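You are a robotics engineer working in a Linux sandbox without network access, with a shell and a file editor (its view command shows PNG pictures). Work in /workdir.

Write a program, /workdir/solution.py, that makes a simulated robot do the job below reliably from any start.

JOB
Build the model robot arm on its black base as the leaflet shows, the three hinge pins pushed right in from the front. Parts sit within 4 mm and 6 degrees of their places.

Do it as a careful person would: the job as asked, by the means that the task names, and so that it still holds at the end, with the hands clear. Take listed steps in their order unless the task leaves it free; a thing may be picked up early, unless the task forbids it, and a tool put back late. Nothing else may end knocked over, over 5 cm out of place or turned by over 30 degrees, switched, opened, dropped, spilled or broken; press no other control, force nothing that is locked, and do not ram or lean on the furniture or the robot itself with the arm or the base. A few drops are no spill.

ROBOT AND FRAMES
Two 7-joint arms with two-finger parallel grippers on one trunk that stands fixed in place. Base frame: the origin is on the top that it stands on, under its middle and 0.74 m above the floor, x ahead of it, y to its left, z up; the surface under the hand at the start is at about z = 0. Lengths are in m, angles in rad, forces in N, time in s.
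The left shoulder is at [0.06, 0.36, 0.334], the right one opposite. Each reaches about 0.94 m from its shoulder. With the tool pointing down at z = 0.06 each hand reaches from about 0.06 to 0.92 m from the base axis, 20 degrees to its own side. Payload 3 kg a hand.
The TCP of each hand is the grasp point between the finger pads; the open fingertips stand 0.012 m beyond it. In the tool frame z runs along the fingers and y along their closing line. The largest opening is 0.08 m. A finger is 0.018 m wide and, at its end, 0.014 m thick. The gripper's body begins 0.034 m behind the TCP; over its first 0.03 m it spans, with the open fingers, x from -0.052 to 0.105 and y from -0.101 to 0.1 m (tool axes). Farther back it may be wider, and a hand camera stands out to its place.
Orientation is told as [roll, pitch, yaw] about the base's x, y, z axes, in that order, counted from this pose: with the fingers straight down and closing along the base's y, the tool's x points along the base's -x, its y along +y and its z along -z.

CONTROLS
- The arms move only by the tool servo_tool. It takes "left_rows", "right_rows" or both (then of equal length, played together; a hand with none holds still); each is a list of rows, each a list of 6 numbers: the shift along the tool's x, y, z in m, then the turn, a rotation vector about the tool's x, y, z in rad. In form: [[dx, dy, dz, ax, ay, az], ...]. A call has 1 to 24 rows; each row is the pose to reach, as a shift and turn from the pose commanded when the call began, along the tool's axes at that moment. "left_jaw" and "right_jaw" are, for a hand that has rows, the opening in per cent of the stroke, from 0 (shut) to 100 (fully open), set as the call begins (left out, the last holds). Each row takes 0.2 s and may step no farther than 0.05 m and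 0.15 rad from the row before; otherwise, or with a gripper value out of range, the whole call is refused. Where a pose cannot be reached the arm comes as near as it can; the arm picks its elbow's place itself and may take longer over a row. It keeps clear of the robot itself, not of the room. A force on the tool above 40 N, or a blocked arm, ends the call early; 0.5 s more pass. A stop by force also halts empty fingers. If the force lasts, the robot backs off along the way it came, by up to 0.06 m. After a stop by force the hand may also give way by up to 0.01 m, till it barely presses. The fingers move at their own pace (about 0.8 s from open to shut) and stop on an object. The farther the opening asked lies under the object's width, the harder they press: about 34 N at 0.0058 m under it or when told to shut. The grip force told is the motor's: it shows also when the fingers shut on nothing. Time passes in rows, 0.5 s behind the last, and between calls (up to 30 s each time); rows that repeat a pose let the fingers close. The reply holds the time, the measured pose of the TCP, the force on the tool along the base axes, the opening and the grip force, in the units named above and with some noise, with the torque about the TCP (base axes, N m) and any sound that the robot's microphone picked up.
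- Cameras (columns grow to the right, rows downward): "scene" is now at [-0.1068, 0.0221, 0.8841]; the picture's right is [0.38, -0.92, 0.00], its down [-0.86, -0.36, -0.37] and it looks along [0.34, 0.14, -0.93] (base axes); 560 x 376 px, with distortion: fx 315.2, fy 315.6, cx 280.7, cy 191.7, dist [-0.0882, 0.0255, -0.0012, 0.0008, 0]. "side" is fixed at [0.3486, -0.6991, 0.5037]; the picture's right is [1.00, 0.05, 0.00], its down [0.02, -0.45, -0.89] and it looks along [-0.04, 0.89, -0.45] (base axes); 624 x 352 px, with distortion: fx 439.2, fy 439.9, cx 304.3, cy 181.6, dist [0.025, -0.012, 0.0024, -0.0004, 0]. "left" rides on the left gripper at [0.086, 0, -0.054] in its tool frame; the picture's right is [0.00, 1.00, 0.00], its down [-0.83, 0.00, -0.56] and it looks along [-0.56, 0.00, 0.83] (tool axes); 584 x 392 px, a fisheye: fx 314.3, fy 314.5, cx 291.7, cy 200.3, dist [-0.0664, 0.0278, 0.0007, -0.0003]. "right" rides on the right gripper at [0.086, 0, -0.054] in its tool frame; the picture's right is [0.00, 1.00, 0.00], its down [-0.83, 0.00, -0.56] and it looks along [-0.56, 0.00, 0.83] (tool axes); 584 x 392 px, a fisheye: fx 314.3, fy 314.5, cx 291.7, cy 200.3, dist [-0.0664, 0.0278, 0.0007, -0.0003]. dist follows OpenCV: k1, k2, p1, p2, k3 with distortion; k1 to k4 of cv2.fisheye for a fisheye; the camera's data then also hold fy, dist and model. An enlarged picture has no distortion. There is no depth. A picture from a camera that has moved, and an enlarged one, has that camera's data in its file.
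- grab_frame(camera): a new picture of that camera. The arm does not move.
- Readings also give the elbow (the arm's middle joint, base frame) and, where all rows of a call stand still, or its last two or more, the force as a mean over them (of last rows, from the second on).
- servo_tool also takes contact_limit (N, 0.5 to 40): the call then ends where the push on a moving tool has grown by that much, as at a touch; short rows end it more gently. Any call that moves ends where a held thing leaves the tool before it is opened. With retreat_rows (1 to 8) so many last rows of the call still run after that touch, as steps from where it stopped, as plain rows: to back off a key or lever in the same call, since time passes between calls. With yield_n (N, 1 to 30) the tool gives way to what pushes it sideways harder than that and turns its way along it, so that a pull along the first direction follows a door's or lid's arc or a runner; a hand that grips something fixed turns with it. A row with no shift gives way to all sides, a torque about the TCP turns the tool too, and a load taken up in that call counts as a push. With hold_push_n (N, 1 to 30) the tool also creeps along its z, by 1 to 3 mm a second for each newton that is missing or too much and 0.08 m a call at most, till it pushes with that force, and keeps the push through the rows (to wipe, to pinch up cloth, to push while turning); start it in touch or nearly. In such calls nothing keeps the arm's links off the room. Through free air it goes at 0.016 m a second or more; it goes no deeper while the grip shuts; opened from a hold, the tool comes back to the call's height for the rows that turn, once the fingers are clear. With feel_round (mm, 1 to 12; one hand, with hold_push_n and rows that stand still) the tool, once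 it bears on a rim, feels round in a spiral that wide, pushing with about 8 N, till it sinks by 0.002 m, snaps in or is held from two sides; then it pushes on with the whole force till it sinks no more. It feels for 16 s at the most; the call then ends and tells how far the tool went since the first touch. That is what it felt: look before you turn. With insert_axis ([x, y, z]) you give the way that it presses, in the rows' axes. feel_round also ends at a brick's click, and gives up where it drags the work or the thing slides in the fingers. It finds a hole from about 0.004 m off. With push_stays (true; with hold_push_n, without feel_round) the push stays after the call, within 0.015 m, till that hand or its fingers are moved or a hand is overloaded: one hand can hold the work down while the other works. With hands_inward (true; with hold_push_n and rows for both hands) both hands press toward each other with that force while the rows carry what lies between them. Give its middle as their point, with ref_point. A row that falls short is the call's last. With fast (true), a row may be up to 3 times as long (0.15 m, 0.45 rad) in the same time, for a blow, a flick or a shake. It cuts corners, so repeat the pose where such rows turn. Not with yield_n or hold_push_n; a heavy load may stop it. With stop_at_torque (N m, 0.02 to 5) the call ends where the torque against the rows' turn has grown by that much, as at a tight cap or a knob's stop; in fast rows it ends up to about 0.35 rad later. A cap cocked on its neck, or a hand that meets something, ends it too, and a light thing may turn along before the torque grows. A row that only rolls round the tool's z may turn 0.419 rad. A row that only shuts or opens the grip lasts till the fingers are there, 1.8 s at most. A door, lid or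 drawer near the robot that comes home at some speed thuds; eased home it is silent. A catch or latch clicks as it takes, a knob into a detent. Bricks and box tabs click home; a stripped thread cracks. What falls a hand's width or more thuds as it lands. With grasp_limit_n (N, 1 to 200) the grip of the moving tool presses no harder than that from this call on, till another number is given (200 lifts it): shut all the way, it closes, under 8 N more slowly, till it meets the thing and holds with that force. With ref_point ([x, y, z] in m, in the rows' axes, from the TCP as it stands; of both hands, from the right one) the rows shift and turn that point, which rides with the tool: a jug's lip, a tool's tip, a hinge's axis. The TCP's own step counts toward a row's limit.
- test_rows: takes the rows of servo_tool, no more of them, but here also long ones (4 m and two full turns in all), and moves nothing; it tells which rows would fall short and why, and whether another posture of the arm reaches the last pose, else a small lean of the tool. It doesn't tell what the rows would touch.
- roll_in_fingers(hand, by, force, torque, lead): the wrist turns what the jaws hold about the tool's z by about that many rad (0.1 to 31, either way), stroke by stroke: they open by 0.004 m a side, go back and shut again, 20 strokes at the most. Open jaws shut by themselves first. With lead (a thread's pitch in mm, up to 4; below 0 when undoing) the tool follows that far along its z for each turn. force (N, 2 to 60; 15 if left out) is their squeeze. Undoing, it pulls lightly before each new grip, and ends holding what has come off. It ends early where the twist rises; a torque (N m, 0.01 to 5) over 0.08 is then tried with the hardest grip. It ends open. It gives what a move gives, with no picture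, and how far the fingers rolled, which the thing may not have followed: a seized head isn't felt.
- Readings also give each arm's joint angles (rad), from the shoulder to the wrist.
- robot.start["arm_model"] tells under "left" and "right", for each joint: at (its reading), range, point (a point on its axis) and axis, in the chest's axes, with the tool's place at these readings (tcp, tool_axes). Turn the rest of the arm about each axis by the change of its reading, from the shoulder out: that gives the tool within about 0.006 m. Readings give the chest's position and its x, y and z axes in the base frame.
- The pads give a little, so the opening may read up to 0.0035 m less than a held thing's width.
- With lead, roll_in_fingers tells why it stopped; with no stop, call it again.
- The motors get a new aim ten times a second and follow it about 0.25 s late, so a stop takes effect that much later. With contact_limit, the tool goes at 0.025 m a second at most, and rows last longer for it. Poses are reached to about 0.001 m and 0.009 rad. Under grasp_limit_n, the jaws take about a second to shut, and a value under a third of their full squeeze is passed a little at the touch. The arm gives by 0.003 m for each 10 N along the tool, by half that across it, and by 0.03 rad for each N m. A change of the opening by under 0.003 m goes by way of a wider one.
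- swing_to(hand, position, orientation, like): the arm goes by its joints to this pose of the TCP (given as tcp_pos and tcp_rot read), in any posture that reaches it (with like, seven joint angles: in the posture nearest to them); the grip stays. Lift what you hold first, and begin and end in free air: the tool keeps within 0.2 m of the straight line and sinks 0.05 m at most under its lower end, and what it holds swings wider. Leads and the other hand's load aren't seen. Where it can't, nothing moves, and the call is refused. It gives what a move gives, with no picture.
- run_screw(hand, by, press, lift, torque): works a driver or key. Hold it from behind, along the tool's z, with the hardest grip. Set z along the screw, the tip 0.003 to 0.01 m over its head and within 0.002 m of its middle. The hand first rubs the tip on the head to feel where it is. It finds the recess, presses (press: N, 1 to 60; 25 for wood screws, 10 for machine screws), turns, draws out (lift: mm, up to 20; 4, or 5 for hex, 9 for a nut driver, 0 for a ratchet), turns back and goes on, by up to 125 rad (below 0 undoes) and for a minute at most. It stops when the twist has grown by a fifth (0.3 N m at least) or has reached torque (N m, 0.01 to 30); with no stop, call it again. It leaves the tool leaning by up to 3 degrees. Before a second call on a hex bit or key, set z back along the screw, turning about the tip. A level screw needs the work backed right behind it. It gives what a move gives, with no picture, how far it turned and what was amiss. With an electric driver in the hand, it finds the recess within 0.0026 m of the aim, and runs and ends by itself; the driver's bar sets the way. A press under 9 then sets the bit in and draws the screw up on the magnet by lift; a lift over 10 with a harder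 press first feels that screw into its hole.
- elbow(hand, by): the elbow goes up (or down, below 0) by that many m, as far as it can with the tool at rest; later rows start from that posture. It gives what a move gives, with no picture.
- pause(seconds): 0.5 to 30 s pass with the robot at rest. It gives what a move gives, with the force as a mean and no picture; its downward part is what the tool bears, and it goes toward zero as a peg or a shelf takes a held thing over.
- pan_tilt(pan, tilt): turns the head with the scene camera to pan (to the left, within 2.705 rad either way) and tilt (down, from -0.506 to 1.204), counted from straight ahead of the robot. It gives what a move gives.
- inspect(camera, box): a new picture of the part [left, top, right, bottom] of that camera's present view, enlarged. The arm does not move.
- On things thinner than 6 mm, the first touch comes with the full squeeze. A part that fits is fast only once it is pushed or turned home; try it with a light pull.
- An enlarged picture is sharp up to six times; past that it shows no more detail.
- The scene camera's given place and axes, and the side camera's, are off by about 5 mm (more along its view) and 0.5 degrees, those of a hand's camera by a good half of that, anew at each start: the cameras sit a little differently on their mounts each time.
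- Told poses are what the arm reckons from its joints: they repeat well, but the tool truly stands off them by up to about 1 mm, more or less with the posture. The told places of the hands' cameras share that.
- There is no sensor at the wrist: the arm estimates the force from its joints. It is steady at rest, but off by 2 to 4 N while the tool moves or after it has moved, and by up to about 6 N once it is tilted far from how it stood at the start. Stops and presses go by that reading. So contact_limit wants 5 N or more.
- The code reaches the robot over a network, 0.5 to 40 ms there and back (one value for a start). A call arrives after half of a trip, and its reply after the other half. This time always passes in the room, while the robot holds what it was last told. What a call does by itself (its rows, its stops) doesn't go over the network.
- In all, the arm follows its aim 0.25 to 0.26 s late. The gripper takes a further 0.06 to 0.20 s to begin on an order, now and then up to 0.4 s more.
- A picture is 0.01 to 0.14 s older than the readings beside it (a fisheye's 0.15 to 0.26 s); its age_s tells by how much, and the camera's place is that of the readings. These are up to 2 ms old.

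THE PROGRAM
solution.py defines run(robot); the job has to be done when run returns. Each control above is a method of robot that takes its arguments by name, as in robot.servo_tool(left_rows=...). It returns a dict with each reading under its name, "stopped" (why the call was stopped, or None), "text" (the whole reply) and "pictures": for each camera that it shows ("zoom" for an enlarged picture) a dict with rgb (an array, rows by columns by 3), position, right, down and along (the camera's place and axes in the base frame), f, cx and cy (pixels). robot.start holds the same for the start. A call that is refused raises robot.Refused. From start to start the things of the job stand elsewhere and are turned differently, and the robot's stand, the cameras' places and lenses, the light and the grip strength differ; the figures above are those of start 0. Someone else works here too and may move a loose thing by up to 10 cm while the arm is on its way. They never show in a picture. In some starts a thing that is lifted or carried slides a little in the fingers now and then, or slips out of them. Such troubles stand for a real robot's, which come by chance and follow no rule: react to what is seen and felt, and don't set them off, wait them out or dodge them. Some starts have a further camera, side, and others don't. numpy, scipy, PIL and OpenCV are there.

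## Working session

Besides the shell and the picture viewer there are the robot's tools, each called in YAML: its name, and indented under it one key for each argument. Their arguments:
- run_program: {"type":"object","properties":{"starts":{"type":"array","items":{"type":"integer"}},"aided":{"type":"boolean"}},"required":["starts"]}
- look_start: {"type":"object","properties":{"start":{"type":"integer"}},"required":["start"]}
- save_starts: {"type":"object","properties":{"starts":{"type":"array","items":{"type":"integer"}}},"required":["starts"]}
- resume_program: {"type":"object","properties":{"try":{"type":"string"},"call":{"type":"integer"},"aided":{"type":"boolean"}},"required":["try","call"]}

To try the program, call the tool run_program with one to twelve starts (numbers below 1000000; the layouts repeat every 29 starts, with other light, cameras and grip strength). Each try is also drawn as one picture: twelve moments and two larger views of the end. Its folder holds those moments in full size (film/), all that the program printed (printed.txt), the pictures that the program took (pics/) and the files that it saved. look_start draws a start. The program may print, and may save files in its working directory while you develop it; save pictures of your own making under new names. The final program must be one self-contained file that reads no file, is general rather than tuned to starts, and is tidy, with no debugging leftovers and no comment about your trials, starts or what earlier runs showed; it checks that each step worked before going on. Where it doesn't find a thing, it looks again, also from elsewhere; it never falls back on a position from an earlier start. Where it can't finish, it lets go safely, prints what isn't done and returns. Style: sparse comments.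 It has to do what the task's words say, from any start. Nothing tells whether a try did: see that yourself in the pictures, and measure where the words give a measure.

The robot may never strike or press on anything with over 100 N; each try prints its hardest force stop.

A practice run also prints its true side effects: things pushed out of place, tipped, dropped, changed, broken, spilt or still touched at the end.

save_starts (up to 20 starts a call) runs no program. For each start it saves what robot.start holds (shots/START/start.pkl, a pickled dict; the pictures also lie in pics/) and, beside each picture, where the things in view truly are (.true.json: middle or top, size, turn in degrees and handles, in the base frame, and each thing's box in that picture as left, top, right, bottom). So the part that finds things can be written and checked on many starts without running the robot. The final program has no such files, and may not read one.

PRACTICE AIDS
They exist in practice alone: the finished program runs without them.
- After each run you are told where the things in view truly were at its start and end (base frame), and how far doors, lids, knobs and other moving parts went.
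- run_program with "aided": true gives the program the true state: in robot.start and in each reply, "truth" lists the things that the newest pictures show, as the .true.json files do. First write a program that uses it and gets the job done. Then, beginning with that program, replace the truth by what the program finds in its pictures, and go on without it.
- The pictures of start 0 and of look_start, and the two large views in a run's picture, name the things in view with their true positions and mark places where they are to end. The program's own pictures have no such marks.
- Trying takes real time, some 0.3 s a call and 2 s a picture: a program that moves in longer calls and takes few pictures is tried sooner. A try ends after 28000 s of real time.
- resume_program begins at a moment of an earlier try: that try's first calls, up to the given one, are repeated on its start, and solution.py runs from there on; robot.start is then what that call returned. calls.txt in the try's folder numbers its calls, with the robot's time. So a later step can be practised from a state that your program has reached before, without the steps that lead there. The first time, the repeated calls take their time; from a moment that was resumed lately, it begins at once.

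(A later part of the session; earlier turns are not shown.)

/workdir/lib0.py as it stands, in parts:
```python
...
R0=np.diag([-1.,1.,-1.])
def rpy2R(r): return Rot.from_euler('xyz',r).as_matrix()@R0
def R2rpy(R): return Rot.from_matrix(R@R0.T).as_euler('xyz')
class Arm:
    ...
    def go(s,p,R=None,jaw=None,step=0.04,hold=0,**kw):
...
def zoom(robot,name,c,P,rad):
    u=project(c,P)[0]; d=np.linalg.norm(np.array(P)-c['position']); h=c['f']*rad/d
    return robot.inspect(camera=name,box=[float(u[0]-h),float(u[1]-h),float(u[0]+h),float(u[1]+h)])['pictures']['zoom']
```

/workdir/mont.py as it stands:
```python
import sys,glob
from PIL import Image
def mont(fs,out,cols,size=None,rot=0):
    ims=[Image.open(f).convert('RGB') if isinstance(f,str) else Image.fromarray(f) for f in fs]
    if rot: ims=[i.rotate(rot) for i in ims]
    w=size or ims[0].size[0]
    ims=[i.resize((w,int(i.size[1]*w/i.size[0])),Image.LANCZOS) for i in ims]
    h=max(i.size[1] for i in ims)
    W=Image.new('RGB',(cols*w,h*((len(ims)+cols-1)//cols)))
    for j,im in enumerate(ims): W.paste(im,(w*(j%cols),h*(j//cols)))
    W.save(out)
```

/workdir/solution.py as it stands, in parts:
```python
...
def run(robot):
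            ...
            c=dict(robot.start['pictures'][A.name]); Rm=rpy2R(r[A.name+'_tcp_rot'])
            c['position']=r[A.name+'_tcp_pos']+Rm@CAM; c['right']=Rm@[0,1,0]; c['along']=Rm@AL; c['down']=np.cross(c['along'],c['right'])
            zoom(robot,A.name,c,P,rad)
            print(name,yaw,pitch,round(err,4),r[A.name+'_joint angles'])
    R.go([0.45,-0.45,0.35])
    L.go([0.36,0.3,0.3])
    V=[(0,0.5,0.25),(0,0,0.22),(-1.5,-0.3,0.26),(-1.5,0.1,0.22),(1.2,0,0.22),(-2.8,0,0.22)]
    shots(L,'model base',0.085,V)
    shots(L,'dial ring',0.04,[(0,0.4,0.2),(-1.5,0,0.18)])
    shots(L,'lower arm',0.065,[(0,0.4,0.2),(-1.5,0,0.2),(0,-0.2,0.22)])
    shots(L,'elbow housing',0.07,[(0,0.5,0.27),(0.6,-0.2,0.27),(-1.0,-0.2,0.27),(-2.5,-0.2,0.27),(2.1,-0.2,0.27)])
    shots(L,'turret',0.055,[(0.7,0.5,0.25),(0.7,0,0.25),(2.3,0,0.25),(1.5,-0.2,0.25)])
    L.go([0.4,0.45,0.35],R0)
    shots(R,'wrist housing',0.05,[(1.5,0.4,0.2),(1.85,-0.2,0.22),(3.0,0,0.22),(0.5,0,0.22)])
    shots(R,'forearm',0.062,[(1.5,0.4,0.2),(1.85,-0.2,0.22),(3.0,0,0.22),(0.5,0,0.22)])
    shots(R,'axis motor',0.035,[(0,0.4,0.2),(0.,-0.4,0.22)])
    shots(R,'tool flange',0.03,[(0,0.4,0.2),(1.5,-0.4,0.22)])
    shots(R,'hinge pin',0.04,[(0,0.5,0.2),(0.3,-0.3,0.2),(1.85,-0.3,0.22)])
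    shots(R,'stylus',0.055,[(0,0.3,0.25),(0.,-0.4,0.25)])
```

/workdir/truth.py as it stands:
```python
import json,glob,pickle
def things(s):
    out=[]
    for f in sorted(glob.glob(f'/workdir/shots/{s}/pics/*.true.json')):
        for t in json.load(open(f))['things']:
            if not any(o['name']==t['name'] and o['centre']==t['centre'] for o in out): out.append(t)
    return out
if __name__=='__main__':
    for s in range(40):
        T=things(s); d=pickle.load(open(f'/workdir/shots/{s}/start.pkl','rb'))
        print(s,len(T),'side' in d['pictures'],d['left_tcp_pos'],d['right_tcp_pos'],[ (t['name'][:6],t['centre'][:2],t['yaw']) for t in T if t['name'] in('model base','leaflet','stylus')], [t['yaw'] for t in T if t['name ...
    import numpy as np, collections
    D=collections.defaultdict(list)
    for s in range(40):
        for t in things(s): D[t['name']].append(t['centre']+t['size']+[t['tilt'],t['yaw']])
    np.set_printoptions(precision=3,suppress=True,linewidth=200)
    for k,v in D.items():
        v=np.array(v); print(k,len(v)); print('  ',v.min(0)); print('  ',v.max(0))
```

```bash
cd /workdir; python3 - <<'E'
from truth import things
import numpy as np, cv2
im=np.full((900,1500,3),255,np.uint8)
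def px(x,y): return (int(850-y*1000),int(780-x*1000))
col={'model base':(0,0,0),'dial ring':(0,200,255),'turret':(120,120,120),'lower arm':(160,160,0),'elbow housing':(255,0,255),'forearm':(0,160,0),'wrist housing':(255,120,0),'hinge pin':(255,0,0),'axis motor':(0,80,140),'tool flange':(200,150,200),'stylus':(0,0,255)}
for s in range(29):
    for t in things(s):
        if t['name'] in col:
            p=px(*t['centre'][:2]); cv2.circle(im,p,6,col[t['name']],-1); cv2.putText(im,str(s),(p[0]+6,p[1]),0,0.35,col[t['name']])
            x,y=t['centre'][:2]; dl=np.hypot(x-.06,y-.36); dr=np.hypot(x-.06,y+.36)
            if not (0.27<dl<0.78 or 0.27<dr<0.78): print(s,t['name'],x,y,round(dl,3),round(dr,3),t['yaw'])
for y in (.36,-.36):
    for r in (90,270,780): cv2.circle(im,px(.06,y),r,(150,150,150),1)
cv2.circle(im,px(0,0),4,(0,0,0),1)
for i,(k,c) in enumerate(col.items()): cv2.putText(im,k,(10,20+20*i),0,0.6,c,2)
cv2.imwrite('pics/a.png',im)
from mont import *
mont(sorted(glob.glob('/workdir/runs/006_start0/pics/*zoom.png'))[:4],'pics/b.png',4,440,rot=180)
E
```

```text
0 turret 0.162 0.505 0.177 0.871 41.0
0 elbow housing 0.286 0.487 0.259 0.877 -56.0
1 axis motor 0.256 -0.406 0.791 0.201 -72.0
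2 elbow housing 0.26 0.471 0.229 0.855 141.0
5 dial ring 0.289 0.491 0.264 0.881 -42.0
6 elbow housing 0.183 0.436 0.145 0.805 105.0
8 turret 0.221 0.445 0.182 0.821 -28.0
9 turret 0.221 0.443 0.181 0.819 91.0
11 elbow housing 0.325 0.386 0.266 0.792 -49.0
14 turret 0.077 0.499 0.14 0.859 45.0
14 lower arm 0.305 0.385 0.246 0.784 -71.0
16 elbow housing 0.256 0.43 0.208 0.814 67.0
17 model base 0.294 0.408 0.239 0.803 -91.0
17 turret 0.163 0.51 0.182 0.876 -173.0
18 turret 0.179 0.439 0.143 0.808 108.0
18 elbow housing 0.319 0.414 0.265 0.816 6.0
21 elbow housing 0.307 0.405 0.251 0.804 139.0
23 axis motor 0.319 -0.409 0.811 0.264 141.0
24 tool flange 0.285 -0.398 0.791 0.228 46.0
25 turret 0.241 0.445 0.2 0.825 58.0
26 elbow housing 0.211 0.412 0.16 0.787 124.0
27 turret 0.25 0.459 0.214 0.841 38.0
```

View /workdir/pics/a.png

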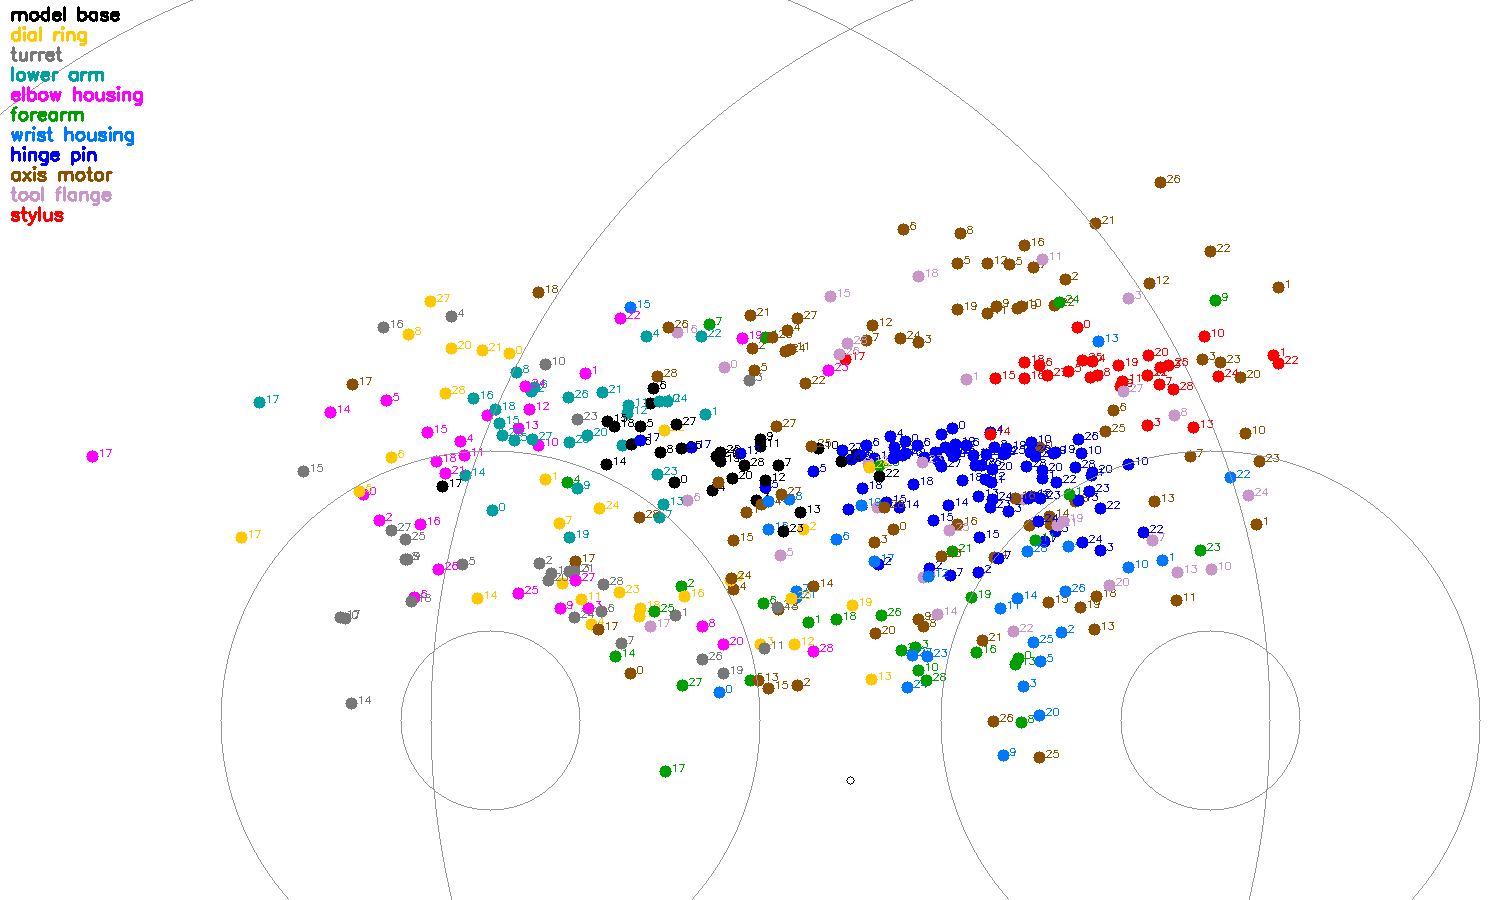

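View /workdir/pics/b.png

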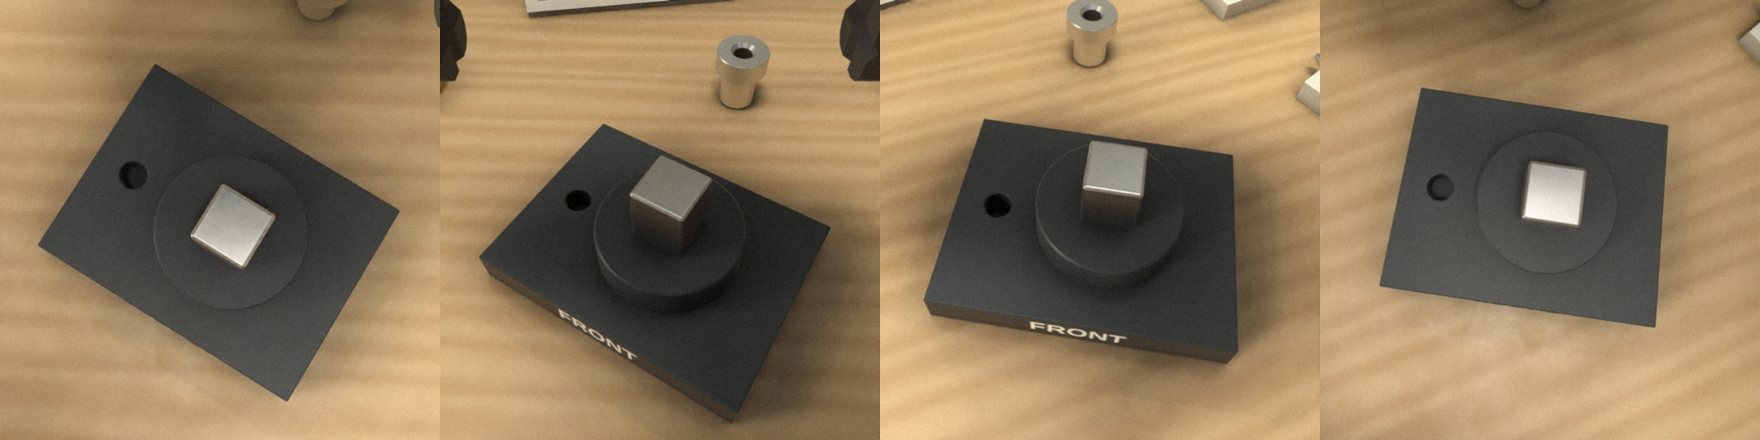

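```bash
cd /workdir; cat > kin0.py <<'E'
import numpy as np
from scipy.spatial.transform import Rotation as Rot
def skew(a): return np.array([[0,-a[2],a[1]],[a[2],0,-a[0]],[-a[1],a[0],0.]])
class Kin:
    def __init__(s,start,name):
        m=start['arm_model'][name]; C=np.array(start['chest axes'],float).T; c=np.array(start['chest position'])
        s.q0=np.array(m['at']); s.lo,s.hi=np.array(m['range']).T
        s.pt=np.array(m['point'])@C.T+c; s.ax=np.array(m['axis'])@C.T; s.ax/=np.linalg.norm(s.ax,axis=1)[:,None]
        s.tcp=C@m['tcp']+c; s.Rt=Rot.from_matrix(C@np.array(m['tool_axes']).T).as_matrix()
        s.K=np.array([skew(a) for a in s.ax]); s.K2=s.K@s.K
    def fk(s,q):
        q=np.atleast_2d(q)-s.q0; n=len(q); R=np.broadcast_to(np.eye(3),(n,3,3)); t=np.zeros((n,3))
        P=np.empty((n,7,3)); A=np.empty((n,7,3))
        for i in range(7):
            P[:,i]=R@s.pt[i]+t; A[:,i]=R@s.ax[i]
            R=R@(np.eye(3)+np.sin(q[:,i,None,None])*s.K[i]+(1-np.cos(q[:,i,None,None]))*s.K2[i])
            t=P[:,i]-R@s.pt[i]
        return R@s.tcp+t,R@s.Rt,P,A
    def step(s,q,p,R,damp=1e-4,W=None):
        pc,Rc,P,A=s.fk(q)
        e=np.concatenate([p-pc,0.3*Rot.from_matrix(R@Rc.transpose(0,2,1)).as_rotvec()],1)
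        J=np.concatenate([np.cross(A,pc[:,None]-P),0.3*A],2).transpose(0,2,1)
        JW=J if W is None else J*W
        return (JW.transpose(0,2,1)@np.linalg.solve(JW@J.transpose(0,2,1)+damp*np.eye(6),e[...,None]))[...,0],e
E
python3 - <<'E'
import pickle,numpy as np
from kin0 import *; from lib0 import *
np.set_printoptions(precision=3,suppress=True,linewidth=200)
d=pickle.load(open('shots/0/start.pkl','rb'))
def sim(K,q,path):
    q=np.array([q]); 
    for p,R in path:
        p0,Rr,_,_=K.fk(q); rv=Rot.from_matrix(Rr[0].T@R).as_rotvec()
        for k in range(1,61):
            for it in range(2): q=q+K.step(q,p0+(np.array(p)-p0)*k/60,Rr[0]@Rot.from_rotvec(rv*k/60).as_matrix())[0]
    return q[0]
K=Kin(d,'right'); print(sim(K,K.q0,[([0.45,-0.35,0.35],R0)]),[0.218, -0.506, -0.176, 2.524, -0.093, 1.119, 0.105])
K=Kin(d,'left'); print(sim(K,K.q0,[([0.36,0.10,0.33],rpy2R([0,0,0.14])),([0.40,0.05,0.16],rpy2R([0,-0.35,0.14]))]),[-0.904, -0.101, 1.662, 2.637, -0.572, 0.328, 1.435])
print(sim(K,K.q0,[([0.36,0.10,0.35],rpy2R([0,0,0.14])),([0.42,0.05,0.36],rpy2R([0,-0.4,0.14]))]),[-0.054, -0.518, 0.799, 2.464, 0.091, 0.785, 0.806])
print(K.fk([-0.904, -0.101, 1.662, 2.637, -0.572, 0.328, 1.435])[0])
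for n in ('left','right'):
    K=Kin(d,n); p,R,P,A=K.fk(np.zeros(7)); print(p,R,P,A)
E
```

```text
[ 0.239 -0.511 -0.194  2.523 -0.105  1.123  0.115] [0.218, -0.506, -0.176, 2.524, -0.093, 1.119, 0.105]
[-0.899 -0.108  1.658  2.638 -0.553  0.321  1.423] [-0.904, -0.101, 1.662, 2.637, -0.572, 0.328, 1.435]
[-0.058 -0.519  0.801  2.465  0.09   0.786  0.807] [-0.054, -0.518, 0.799, 2.464, 0.091, 0.785, 0.806]
[[0.399 0.05  0.16 ]]
[[-0.028  0.36   1.241]] [[[ 1. -0.  0.]
  [ 0.  1.  0.]
  [-0. -0.  1.]]] [[[ 0.06   0.36   0.334]
  [ 0.06   0.36   0.334]
  [ 0.06   0.36   0.65 ]
  [ 0.142  0.36   0.65 ]
  [ 0.06   0.36   1.034]
  [ 0.06   0.36   1.034]
  [-0.028  0.36   1.141]]] [[[ 0.  0. -1.]
  [-0.  1.  0.]
  [ 0.  0. -1.]
  [-0.  1. -0.]
  [-0.  0. -1.]
  [-0.  1. -0.]
  [-0. -0. -1.]]]
[[-0.028 -0.36   1.241]] [[[ 1. -0.  0.]
  [ 0.  1.  0.]
  [-0. -0.  1.]]] [[[ 0.06  -0.36   0.334]
  [ 0.06  -0.36   0.334]
  [ 0.06  -0.36   0.65 ]
  [ 0.143 -0.36   0.65 ]
  [ 0.06  -0.36   1.034]
  [ 0.06  -0.36   1.034]
  [-0.028 -0.36   1.141]]] [[[ 0.  0.  1.]
  [-0.  1.  0.]
  [ 0.  0.  1.]
  [-0.  1. -0.]
  [ 0. -0.  1.]
  [-0.  1. -0.]
  [ 0.  0.  1.]]]
```

```bash
cd /workdir
cat > kin1.py <<'E'
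import numpy as np
from scipy.spatial.transform import Rotation as Rot
def _rot(a,i,j):
    a=np.asarray(a,float); R=np.zeros(a.shape+(3,3)); k=3-i-j
    R[...,k,k]=1; R[...,i,i]=R[...,j,j]=np.cos(a); R[...,j,i]=np.sin(a); R[...,i,j]=-np.sin(a); return R
def rx(a): return _rot(a,1,2)
def ry(a): return _rot(a,2,0)
def rz(a): return _rot(a,0,1)
UPPER=np.array([0.0825,0,0.316]); FORE=np.array([-0.0825,0,0.384]); HAND=np.array([-0.088,0,0.207])
class Kin:
    def __init__(s,start,name):
        m=start['arm_model'][name]; s.lo,s.hi=np.array(m['range']).T
        s.S=np.array(m['point'][0])+start['chest position']; g=np.sign(m['axis'][0][2]); s.sign=np.array([g,1,g,1,g,1,g])
    def frames(s,q):
        q=np.atleast_2d(q)*s.sign; R=[rz(q[:,0])]
        for i in range(1,7): R.append(R[-1]@(ry if i%2 else rz)(q[:,i]))
        S=np.broadcast_to(s.S,(len(q),3)); E=S+R[2]@UPPER; W=E+R[3]@FORE; T=W+R[5]@HAND
        return np.stack([S,S,S,E,W,W,T],1),np.stack(R,1)
    def ik(s,p,R,n=120):
        q7=np.linspace(s.lo[6],s.hi[6],n)*s.sign[6]; R6=R@rz(-q7); v=p-R6@HAND-s.S
        a,b=np.linalg.norm(UPPER),np.linalg.norm(FORE)
        c=((v*v).sum(1)-a*a-b*b)/(2*a*b); ok=abs(c)<1
        q7,R6,v,c=q7[ok],R6[ok],v[ok],c[ok]
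        q4=np.arccos(c)+np.arctan2(UPPER[0],UPPER[2])-np.arctan2(FORE[0],FORE[2])
        v4=ry(-q4)@UPPER+FORE; v6=np.einsum('nji,nj->ni',R6,v); sn=-v6[:,1]/v4[:,0]; ok=abs(sn)<1
        q7,R6,q4,v4,v6,sn=[x[ok] for x in (q7,R6,q4,v4,v6,sn)]; out=[]
        for q5 in (np.arcsin(sn),np.where(sn>0,np.pi,-np.pi)-np.arcsin(sn)):
            q6=np.arctan2(v4[:,0]*np.cos(q5),v4[:,2])-np.arctan2(v6[:,0],v6[:,2]); q6=(q6+1.8)%(2*np.pi)-1.8
            R3=R6@ry(-q6)@rz(-q5)@ry(-q4)
            for g in (1,-1):
                q2=g*np.arccos(np.clip(R3[:,2,2],-1,1)); q1=np.arctan2(g*R3[:,1,2],g*R3[:,0,2]); q3=np.arctan2(g*R3[:,2,1],-g*R3[:,2,0])
                out.append(np.stack([q1,q2,q3,q4,q5,q6,q7],1)*s.sign)
        q=np.concatenate(out); return q[((q>s.lo)&(q<s.hi)).all(1)]
E
python3 - <<'E'
import pickle,numpy as np,time
from kin1 import *; from lib0 import R0,rpy2R
np.set_printoptions(precision=4,suppress=True,linewidth=200)
d=pickle.load(open('shots/0/start.pkl','rb'))
for n in('left','right'):
    K=Kin(d,n); P,R=K.frames(d[n+'_joint angles']); print(P[0,6],d[n+'_tcp_pos'],R[0,6].ravel())
    t=time.time(); q=K.ik(P[0,6],R[0,6]); print(len(q),time.time()-t); P2,R2=K.frames(q); print(abs(P2[:,6]-P[0,6]).max(),abs(R2[:,6]-R[0,6]).max())
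E
cat lib0.py kin1.py > solution.py; cat >> solution.py <<'E'
CAM=np.array([0.086,0,-0.054]); AL=np.array([-0.5609,0,0.8279])
def run(robot):
    A={n:Arm(robot,n) for n in('left','right')}; K={n:Kin(robot.start,n) for n in A}
    T={}
    for t in robot.start['truth']: T.setdefault(t['name'],t)
    def best(n,p,R):
        k=K[n]; q=k.ik(p,R)
        if not len(q): return None,9
        P,_=k.frames(q); m=np.minimum(q-k.lo,k.hi-q).min(1)
        c=0.3*(q[:,2]**2+q[:,4]**2)+0.1*q[:,0]**2+np.maximum(0.4-m,0)*10+np.maximum(0.4-P[:,3,2],0)*20
        return q[c.argmin()],c.min()
    def swing(n,p,R):
        q,c=best(n,p,R)
        if q is None: print('no ik'); return False
        try: r=robot.swing_to(hand=n,position=[float(x) for x in p],orientation=[float(x) for x in R2rpy(R)],like=[float(x) for x in q])
        except robot.Refused as e: print('refused',e); return False
        a=A[n]; a.p,a.R,a.last=np.array(p),R,r
        print('swing',r['time'],np.round(np.array(r[n+'_joint angles'])-q,2),np.round(r[n+'_tcp_pos']-a.p,4),r['stopped'])
        return True
    def shot(n,P,rad):
        r=A[n].go(A[n].p,hold=2)
        c=dict(robot.start['pictures'][n]); Rm=rpy2R(r[n+'_tcp_rot'])
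        c['position']=r[n+'_tcp_pos']+Rm@CAM; c['right']=Rm@[0,1,0]; c['along']=Rm@AL; c['down']=np.cross(c['along'],c['right'])
        try: zoom(robot,n,c,P,rad)
        except robot.Refused as e: print(e)
    def shots(n,name,rad,views):
        t=T[name]; P=np.array(t['centre']); a=A[n]
        for az,pitch,d in views:
            R=rpy2R([0,pitch,np.radians(t['yaw']+az)]); p=P-R@AL*d-R@CAM
            hi=np.array([p[0],p[1],max(p[2],0.22)])
            if best(n,p,R)[1]>2.5 or best(n,hi,R)[1]>2.5 or p[0]>0.52: print('skip',name,az); continue
            a.go([a.p[0],a.p[1],max(a.p[2],0.22)])
            if not swing(n,hi,R): continue
            a.go(p); shot(n,P,rad); print('SHOT',name,az,pitch)
    A['left'].go(A['left'].p*[1,1,0]+[0,0,0.4]); A['right'].go(A['right'].p*[1,1,0]+[0,0,0.4])
    swing('right',[0.35,-0.55,0.4],R0)
    def ring(pitch,d,azs=(0,90,180,270)): return [(a,pitch,d) for a in azs]
    for name,rad,V in [('dial ring',0.036,ring(0.45,0.18,(0,180))+ring(-0.1,0.18,(45,225))),('turret',0.052,ring(0.55,0.25,(0,180))+ring(-0.2,0.24,(0,90,180,270,45,225))),
        ('lower arm',0.062,ring(0.5,0.2,(0,180))+ring(-0.2,0.22,(0,90,180,270))),('elbow housing',0.064,ring(0.55,0.27,(0,180))+ring(-0.3,0.27,(0,90,180,270,135,315)))]:
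        if name in T and T[name]['centre'][0]>0.3: shots('left',name,rad,V)
    A['left'].go(A['left'].p*[1,1,0]+[0,0,0.35]); swing('left',[0.35,0.55,0.4],R0)
    for name,rad,V in [('model base',0.085,ring(0.55,0.25,(0,180))+ring(-0.35,0.27)),('wrist housing',0.046,ring(0.55,0.2,(0,180))+ring(-0.3,0.22)),('forearm',0.06,ring(0.55,0.2,(0,180))+ring(-0.3,0.22)),
        ('axis motor',0.03,ring(0.5,0.2,(0,))+ring(-0.5,0.24,(0,180))),('tool flange',0.028,ring(0.5,0.2,(0,180))+ring(-0.5,0.24,(0,180))),('hinge pin',0.04,ring(0.55,0.2,(90,))+ring(-0.3,0.22)),('stylus',0.055,ring(-0.4,0.27,(90,180)))]:
        if name in T: shots('right',name,rad,V)
E
python3 - <<'E'
from truth import things
for s in (4,10,15,22,24): print(s,[(t['name'][:7],t['centre'][:2]) for t in things(s)])
E
```

```text
[0.4573 0.4406 0.2604] [0.4572, 0.4404, 0.2606] [-1.      0.0001 -0.0013  0.0001  1.     -0.001   0.0013 -0.001  -1.    ]
74 0.0006029605865478516
3.885780586188048e-16 5.40881358798706e-16
[ 0.5684 -0.0224  0.2852] [0.5685, -0.0226, 0.2853] [-1.     -0.0002  0.0004 -0.0002  1.      0.0005 -0.0004  0.0005 -1.    ]
56 0.0003681182861328125
3.885780586188048e-16 8.135853102331225e-16
4 [('model b', [0.29, 0.138]), ('dial ri', [0.156, 0.259]), ('turret', [0.464, 0.399]), ('lower a', [0.444, 0.204]), ('elbow h', [0.339, 0.39]), ('forearm', [0.298, 0.283]), ('wrist h', [0.234, -0.218]), ('hinge p', [0.344, -0.04]), ('hinge p', [0.346, -0.091]), ('hinge p', [0.348, -0.14]), ('axis mo', [0.223, -0.144]), ('axis mo', [0.45, 0.063]), ('axis mo', [0.191, 0.117]), ('tool fl', [0.203, -0.073]), ('stylus', [0.419, -0.242]), ('leaflet', [0.62, 0.062])]
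10 [('model b', [0.332, 0.032]), ('dial ri', [0.164, 0.211]), ('turret', [0.416, 0.305]), ('lower a', [0.379, 0.191]), ('elbow h', [0.335, 0.312]), ('forearm', [0.11, -0.068]), ('wrist h', [0.213, -0.278]), ('hinge p', [0.338, -0.181]), ('hinge p', [0.327, -0.231]), ('hinge p', [0.316, -0.278]), ('axis mo', [0.298, 0.132]), ('axis mo', [0.347, -0.395]), ('axis mo', [0.474, -0.171]), ('tool fl', [0.211, -0.361]), ('stylus', [0.444, -0.354]), ('leaflet', [0.585, 0.073])]
15 [('model b', [0.359, 0.243]), ('dial ri', [0.197, 0.288]), ('turret', [0.309, 0.547]), ('lower a', [0.357, 0.351]), ('elbow h', [0.348, 0.423]), ('forearm', [0.286, -0.219]), ('wrist h', [0.473, 0.22]), ('hinge p', [0.278, -0.036]), ('hinge p', [0.26, -0.083]), ('hinge p', [0.243, -0.129]), ('axis mo', [0.24, 0.117]), ('axis mo', [0.092, 0.082]), ('axis mo', [0.178, -0.198]), ('tool fl', [0.484, 0.02]), ('stylus', [0.402, -0.145]), ('leaflet', [0.638, 0.182])]
22 [('model b', [0.304, -0.029]), ('dial ri', [0.35, 0.186]), ('turret', [0.173, 0.073]), ('lower a', [0.444, 0.149]), ('elbow h', [0.462, 0.23]), ('forearm', [0.13, -0.051]), ('wrist h', [0.303, -0.38]), ('hinge p', [0.298, -0.206]), ('hinge p', [0.272, -0.25]), ('hinge p', [0.248, -0.293]), ('axis mo', [0.475, -0.204]), ('axis mo', [0.529, -0.36]), ('axis mo', [0.397, 0.045]), ('tool fl', [0.149, -0.163]), ('stylus', [0.417, -0.428]), ('leaflet', [0.621, -0.06])]
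24 [('model b', [0.319, 0.009]), ('dial ri', [0.272, 0.251]), ('turret', [0.163, 0.276]), ('lower a', [0.379, 0.183]), ('elbow h', [0.394, 0.325]), ('forearm', [0.478, -0.209]), ('wrist h', [0.093, -0.057]), ('hinge p', [0.281, -0.142]), ('hinge p', [0.259, -0.188]), ('hinge p', [0.238, -0.232]), ('axis mo', [0.202, 0.119]), ('axis mo', [0.442, -0.05]), ('axis mo', [0.429, 0.065]), ('tool fl', [0.285, -0.398]), ('stylus', [0.404, -0.368]), ('leaflet', [0.642, 0.022])]
```

```bash
cd /workdir; sed -i "s/^CAM=np.array/_f=open('log.txt','w')\nimport builtins\ndef print(*a): builtins.print(*a,file=_f,flush=True)\nCAM=np.array/" solution.py
```

```text
(no output)
```

run_program:
  starts: [4,24]
  aided: true

```text
start 4: the program ran to its end; ended at 216 s after 155 calls; force stops 0; side effects: none; picture: runs/007_start4/film.png
truly, at the start (base frame, m): model base middle [0.29, 0.138, 0.032], turned -87.0 degrees; dial ring middle [0.156, 0.259, 0.005], turned -1.0 degrees; turret middle [0.464, 0.399, 0.035], turned -112.0 degrees; lower arm middle [0.444, 0.204, 0.01], turned -54.0 degrees; elbow housing middle [0.339, 0.39, 0.045], turned 157.0 degrees; forearm middle [0.298, 0.283, 0.016], turned 35.0 degrees; wrist housing middle [0.234, -0.218, 0.018], turned -50.0 degrees; hinge pin middle [0.344, -0.04, 0.014], turned -88.0 degrees; hinge pin middle [0.346, -0.091, 0.014], turned -88.0 degrees; hinge pin middle [0.348, -0.14, 0.014], turned -88.0 degrees; axis motor middle [0.223, -0.144, 0.02], turned -2.0 degrees; axis motor middle [0.45, 0.063, 0.02], turned 45.0 degrees; axis motor middle [0.191, 0.117, 0.02], turned -31.0 degrees; tool flange middle [0.203, -0.073, 0.018], turned 66.0 degrees; stylus middle [0.419, -0.242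, 0.046], turned -101.0 degrees; leaflet middle [0.62, 0.062, 0.133], turned -92.0 degrees
truly, at the end (base frame, m): model base middle [0.29, 0.138, 0.032], turned -87.0 degrees; dial ring middle [0.156, 0.259, 0.005], turned -1.0 degrees; turret middle [0.464, 0.399, 0.035], turned -112.0 degrees; lower arm middle [0.444, 0.204, 0.01], turned -54.0 degrees; elbow housing middle [0.339, 0.39, 0.045], turned 157.0 degrees; forearm middle [0.298, 0.283, 0.016], turned 35.0 degrees; wrist housing middle [0.234, -0.218, 0.018], turned -50.0 degrees; hinge pin middle [0.344, -0.04, 0.014], turned -88.0 degrees; hinge pin middle [0.346, -0.091, 0.014], turned -88.0 degrees; hinge pin middle [0.348, -0.14, 0.014], turned -88.0 degrees; axis motor middle [0.223, -0.144, 0.02], turned -2.0 degrees; axis motor middle [0.45, 0.063, 0.02], turned 45.0 degrees; axis motor middle [0.191, 0.117, 0.02], turned -31.0 degrees; tool flange middle [0.203, -0.073, 0.018], turned 66.0 degrees; stylus middle [0.419, -0.242, 0.046], turned -101.0 degrees; pin rest middle [0.349, -0.09, 0.008], turned -88.0 degrees

start 24: the program ran to its end; ended at 168 s after 127 calls; force stops 0; side effects: none; picture: runs/007_start24/film.png
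truly, at the start (base frame, m): model base middle [0.319, 0.009, 0.032], turned 92.0 degrees; dial ring middle [0.272, 0.251, 0.005], turned -173.0 degrees; turret middle [0.163, 0.276, 0.035], turned 96.0 degrees; lower arm middle [0.379, 0.183, 0.01], turned -95.0 degrees; elbow housing middle [0.394, 0.325, 0.045], turned -164.0 degrees; forearm middle [0.478, -0.209, 0.016], turned 90.0 degrees; wrist housing middle [0.093, -0.057, 0.018], turned -63.0 degrees; hinge pin middle [0.281, -0.142, 0.014], turned -116.0 degrees; hinge pin middle [0.259, -0.188, 0.014], turned -116.0 degrees; hinge pin middle [0.238, -0.232, 0.014], turned -116.0 degrees; axis motor middle [0.202, 0.119, 0.02], turned 116.0 degrees; axis motor middle [0.442, -0.05, 0.02], turned -48.0 degrees; axis motor middle [0.429, 0.065, 0.02], turned -107.0 degrees; tool flange middle [0.285, -0.398, 0.018], turned 46.0 degrees; stylus middle [0.404, -0.368, 0.046], turned -90.0 degrees; leaflet middle [0.642, 0.022, 0.133], turned -83.0 degrees
truly, at the end (base frame, m): model base middle [0.319, 0.009, 0.032], turned 92.0 degrees; dial ring middle [0.272, 0.251, 0.005], turned -173.0 degrees; turret middle [0.163, 0.276, 0.035], turned 96.0 degrees; lower arm middle [0.379, 0.183, 0.01], turned -95.0 degrees; elbow housing middle [0.394, 0.325, 0.045], turned -164.0 degrees; forearm middle [0.478, -0.209, 0.016], turned 90.0 degrees; wrist housing middle [0.093, -0.057, 0.018], turned -63.0 degrees; hinge pin middle [0.281, -0.142, 0.014], turned -116.0 degrees; hinge pin middle [0.259, -0.188, 0.014], turned -116.0 degrees; hinge pin middle [0.238, -0.232, 0.014], turned -116.0 degrees; axis motor middle [0.202, 0.119, 0.02], turned 116.0 degrees; axis motor middle [0.442, -0.05, 0.02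], turned -48.0 degrees; axis motor middle [0.429, 0.065, 0.02], turned -107.0 degrees; tool flange middle [0.285, -0.398, 0.018], turned 46.0 degrees; stylus middle [0.404, -0.368, 0.046], turned -90.0 degrees; red disc middle [0.395, -0.52, 0.005], turned -90.0 degrees
```

```bash
cd /workdir; ls runs runs/007*; cat runs/007*/log.txt | cut -c1-220 | head -70
```

```text
runs:
003_start0
004_start0
005_start0
006_start0
007_start24
007_start4

runs/007_start24:
calls.txt
film
film.png
log.txt
pics
printed.txt
solution.py

runs/007_start4:
calls.txt
film
film.png
log.txt
pics
printed.txt
solution.py
swing 5.0 [-0.01 -0.    0.01  0.    0.01 -0.   -0.  ] [-0.0007  0.     -0.0002] None
swing 7.6 [-0.02 -0.    0.03  0.   -0.   -0.    0.  ] [-0.0005 -0.0007  0.0002] None
SHOT lower arm 0 0.5
swing 14.0 [ 0.03  0.01 -0.03 -0.   -0.01 -0.01  0.01] [ 0.0004 -0.      0.0002] None
SHOT lower arm 180 0.5
skip lower arm 0
skip lower arm 90
swing 19.2 [ 0.    0.03 -0.    0.   -0.03 -0.01  0.02] [ 0.0004  0.0002 -0.0002] None
SHOT lower arm 180 -0.2
swing 29.4 [-0.08 -0.    0.08  0.    0.01 -0.   -0.  ] [-0.0004 -0.0001 -0.0001] None
SHOT lower arm 270 -0.2
skip elbow housing 0
swing 37.5 [-0.12 -0.    0.12  0.    0.   -0.   -0.  ] [-0.0001  0.0005 -0.    ] None
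SHOT elbow housing 180 0.55
swing 45.0 [ 0.88 -0.   -0.87  0.    0.   -0.   -0.01] [-0.0002 -0.0001 -0.0003] None
SHOT elbow housing 0 -0.3
skip elbow housing 90
skip elbow housing 180
refused it found no way there; nothing moved
skip elbow housing 135
swing 50.7 [ 0.    0.05  0.01 -0.   -0.05  0.01  0.05] [-0.0003  0.0003 -0.0002] None
SHOT elbow housing 315 -0.3
swing 58.2 [-0.01  0.    0.01  0.    0.01 -0.   -0.  ] [-0.0001  0.0004 -0.0003] None
swing 61.8 [-0.02  0.01  0.02 -0.   -0.    0.01  0.  ] [-0.0002  0.0002 -0.0001] None
SHOT model base 0 0.55
swing 67.3 [ 0.   -0.   -0.    0.    0.01 -0.   -0.  ] [-0.0001 -0.0006  0.0001] None
SHOT model base 180 0.55
skip model base 0
swing 75.8 [-0.02  0.    0.02 -0.   -0.01 -0.    0.01] [ 0.0002 -0.0001 -0.0004] None
SHOT model base 90 -0.35
swing 80.7 [-0.   -0.01 -0.    0.    0.   -0.01 -0.  ] [0.0007 0.0001 0.0001] None
SHOT model base 180 -0.35
refused it found no way there; nothing moved
skip wrist housing 0
refused it found no way there; nothing moved
refused it found no way there; nothing moved
skip wrist housing 90
skip wrist housing 180
swing 88.2 [ 0.06  0.04 -0.06  0.01 -0.04 -0.03  0.03] [ 0.0004 -0.0001 -0.0001] None
SHOT wrist housing 270 -0.3
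swing 95.1 [-0.06  0.    0.05 -0.    0.    0.   -0.  ] [ 0.      0.0005 -0.0003] None
SHOT forearm 0 0.55
swing 101.6 [ 0.01 -0.   -0.01  0.   -0.01 -0.    0.01] [-0.0003 -0.0001 -0.0003] None
SHOT forearm 180 0.55
swing 109.5 [-0.  0.  0. -0.  0.  0. -0.] [-0.0003 -0.0002 -0.0002] None
SHOT forearm 0 -0.3
skip forearm 90
swing 118.1 [-0.    0.01  0.   -0.   -0.01 -0.    0.01] [-0.      0.0003  0.0001] None
SHOT forearm 180 -0.3
skip forearm 270
refused it found no way there; nothing moved
swing 127.5 [-0.01 -0.    0.01  0.    0.    0.   -0.  ] [ 0.0002 -0.0006 -0.0001] None
SHOT axis motor 0 -0.5
refused it found no way there; nothing moved
skip tool flange 0
skip tool flange 180
skip tool flange 0
swing 134.4 [-0.03  0.01  0.03  0.    0.02 -0.01 -0.02] [ 0.0002 -0.0002  0.0001] None
SHOT tool flange 180 -0.5
swing 143.6 [ 0.  0. -0. -0. -0.  0.  0.] [-0.0001  0.0002  0.0003] None
SHOT hinge pin 90 0.55
swing 152.7 [ 0.03 -0.   -0.03  0.   -0.01  0.    0.01] [-0.0004 -0.0001  0.0001] None
SHOT hinge pin 0 -0.3
skip hinge pin 90
skip hinge pin 180
swing 160.2 [ 0.05  0.1  -0.03  0.01 -0.06 -0.08  0.05] [-0.0001  0.0001 -0.0002] None
SHOT hinge pin 270 -0.3
skip stylus 90
swing 166.2 [ 0.02  0.   -0.02 -0.   -0.01 -0.    0.  ] [-0.0002 -0.0001 -0.0004] None
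SHOT stylus 180 -0.4
```

```bash
cd /workdir; python3 - <<'E'
import glob,json,cv2,numpy as np,pickle
from mont import *
from truth import things
S=[]
for s in (4,24):
    fs=sorted(glob.glob(f'/workdir/runs/007_start{s}/pics/*zoom.png')); L=[l[5:].strip() for l in open(f'runs/007_start{s}/log.txt') if l.startswith('SHOT')]
    assert len(fs)==len(L)
    for f,l in zip(fs,L): S.append((l.rsplit(' ',2)[0],s,l,f))
pickle.dump(S,open('shots7.pkl','wb'))
def sheet(names,out,cols,size):
    ims=[]
    for n in names:
        for i,x in enumerate(S):
            if x[0]==n:
                im=np.ascontiguousarray(cv2.imread(x[3])[::-1,::-1,::-1]); cv2.putText(im,f'{i} s{x[1]} '+x[2],(5,25),0,0.8,(255,255,0),2); ims.append(im)
    print(len(ims)); mont(ims,out,cols,size)
sheet(['turret','elbow housing'],'pics/a.png',5,380)
sheet(['lower arm','forearm','wrist housing'],'pics/b.png',6,320)
sheet(['axis motor','tool flange','hinge pin','stylus','dial ring'],'pics/c.png',6,320)
E
```

```text
13
14
14
```

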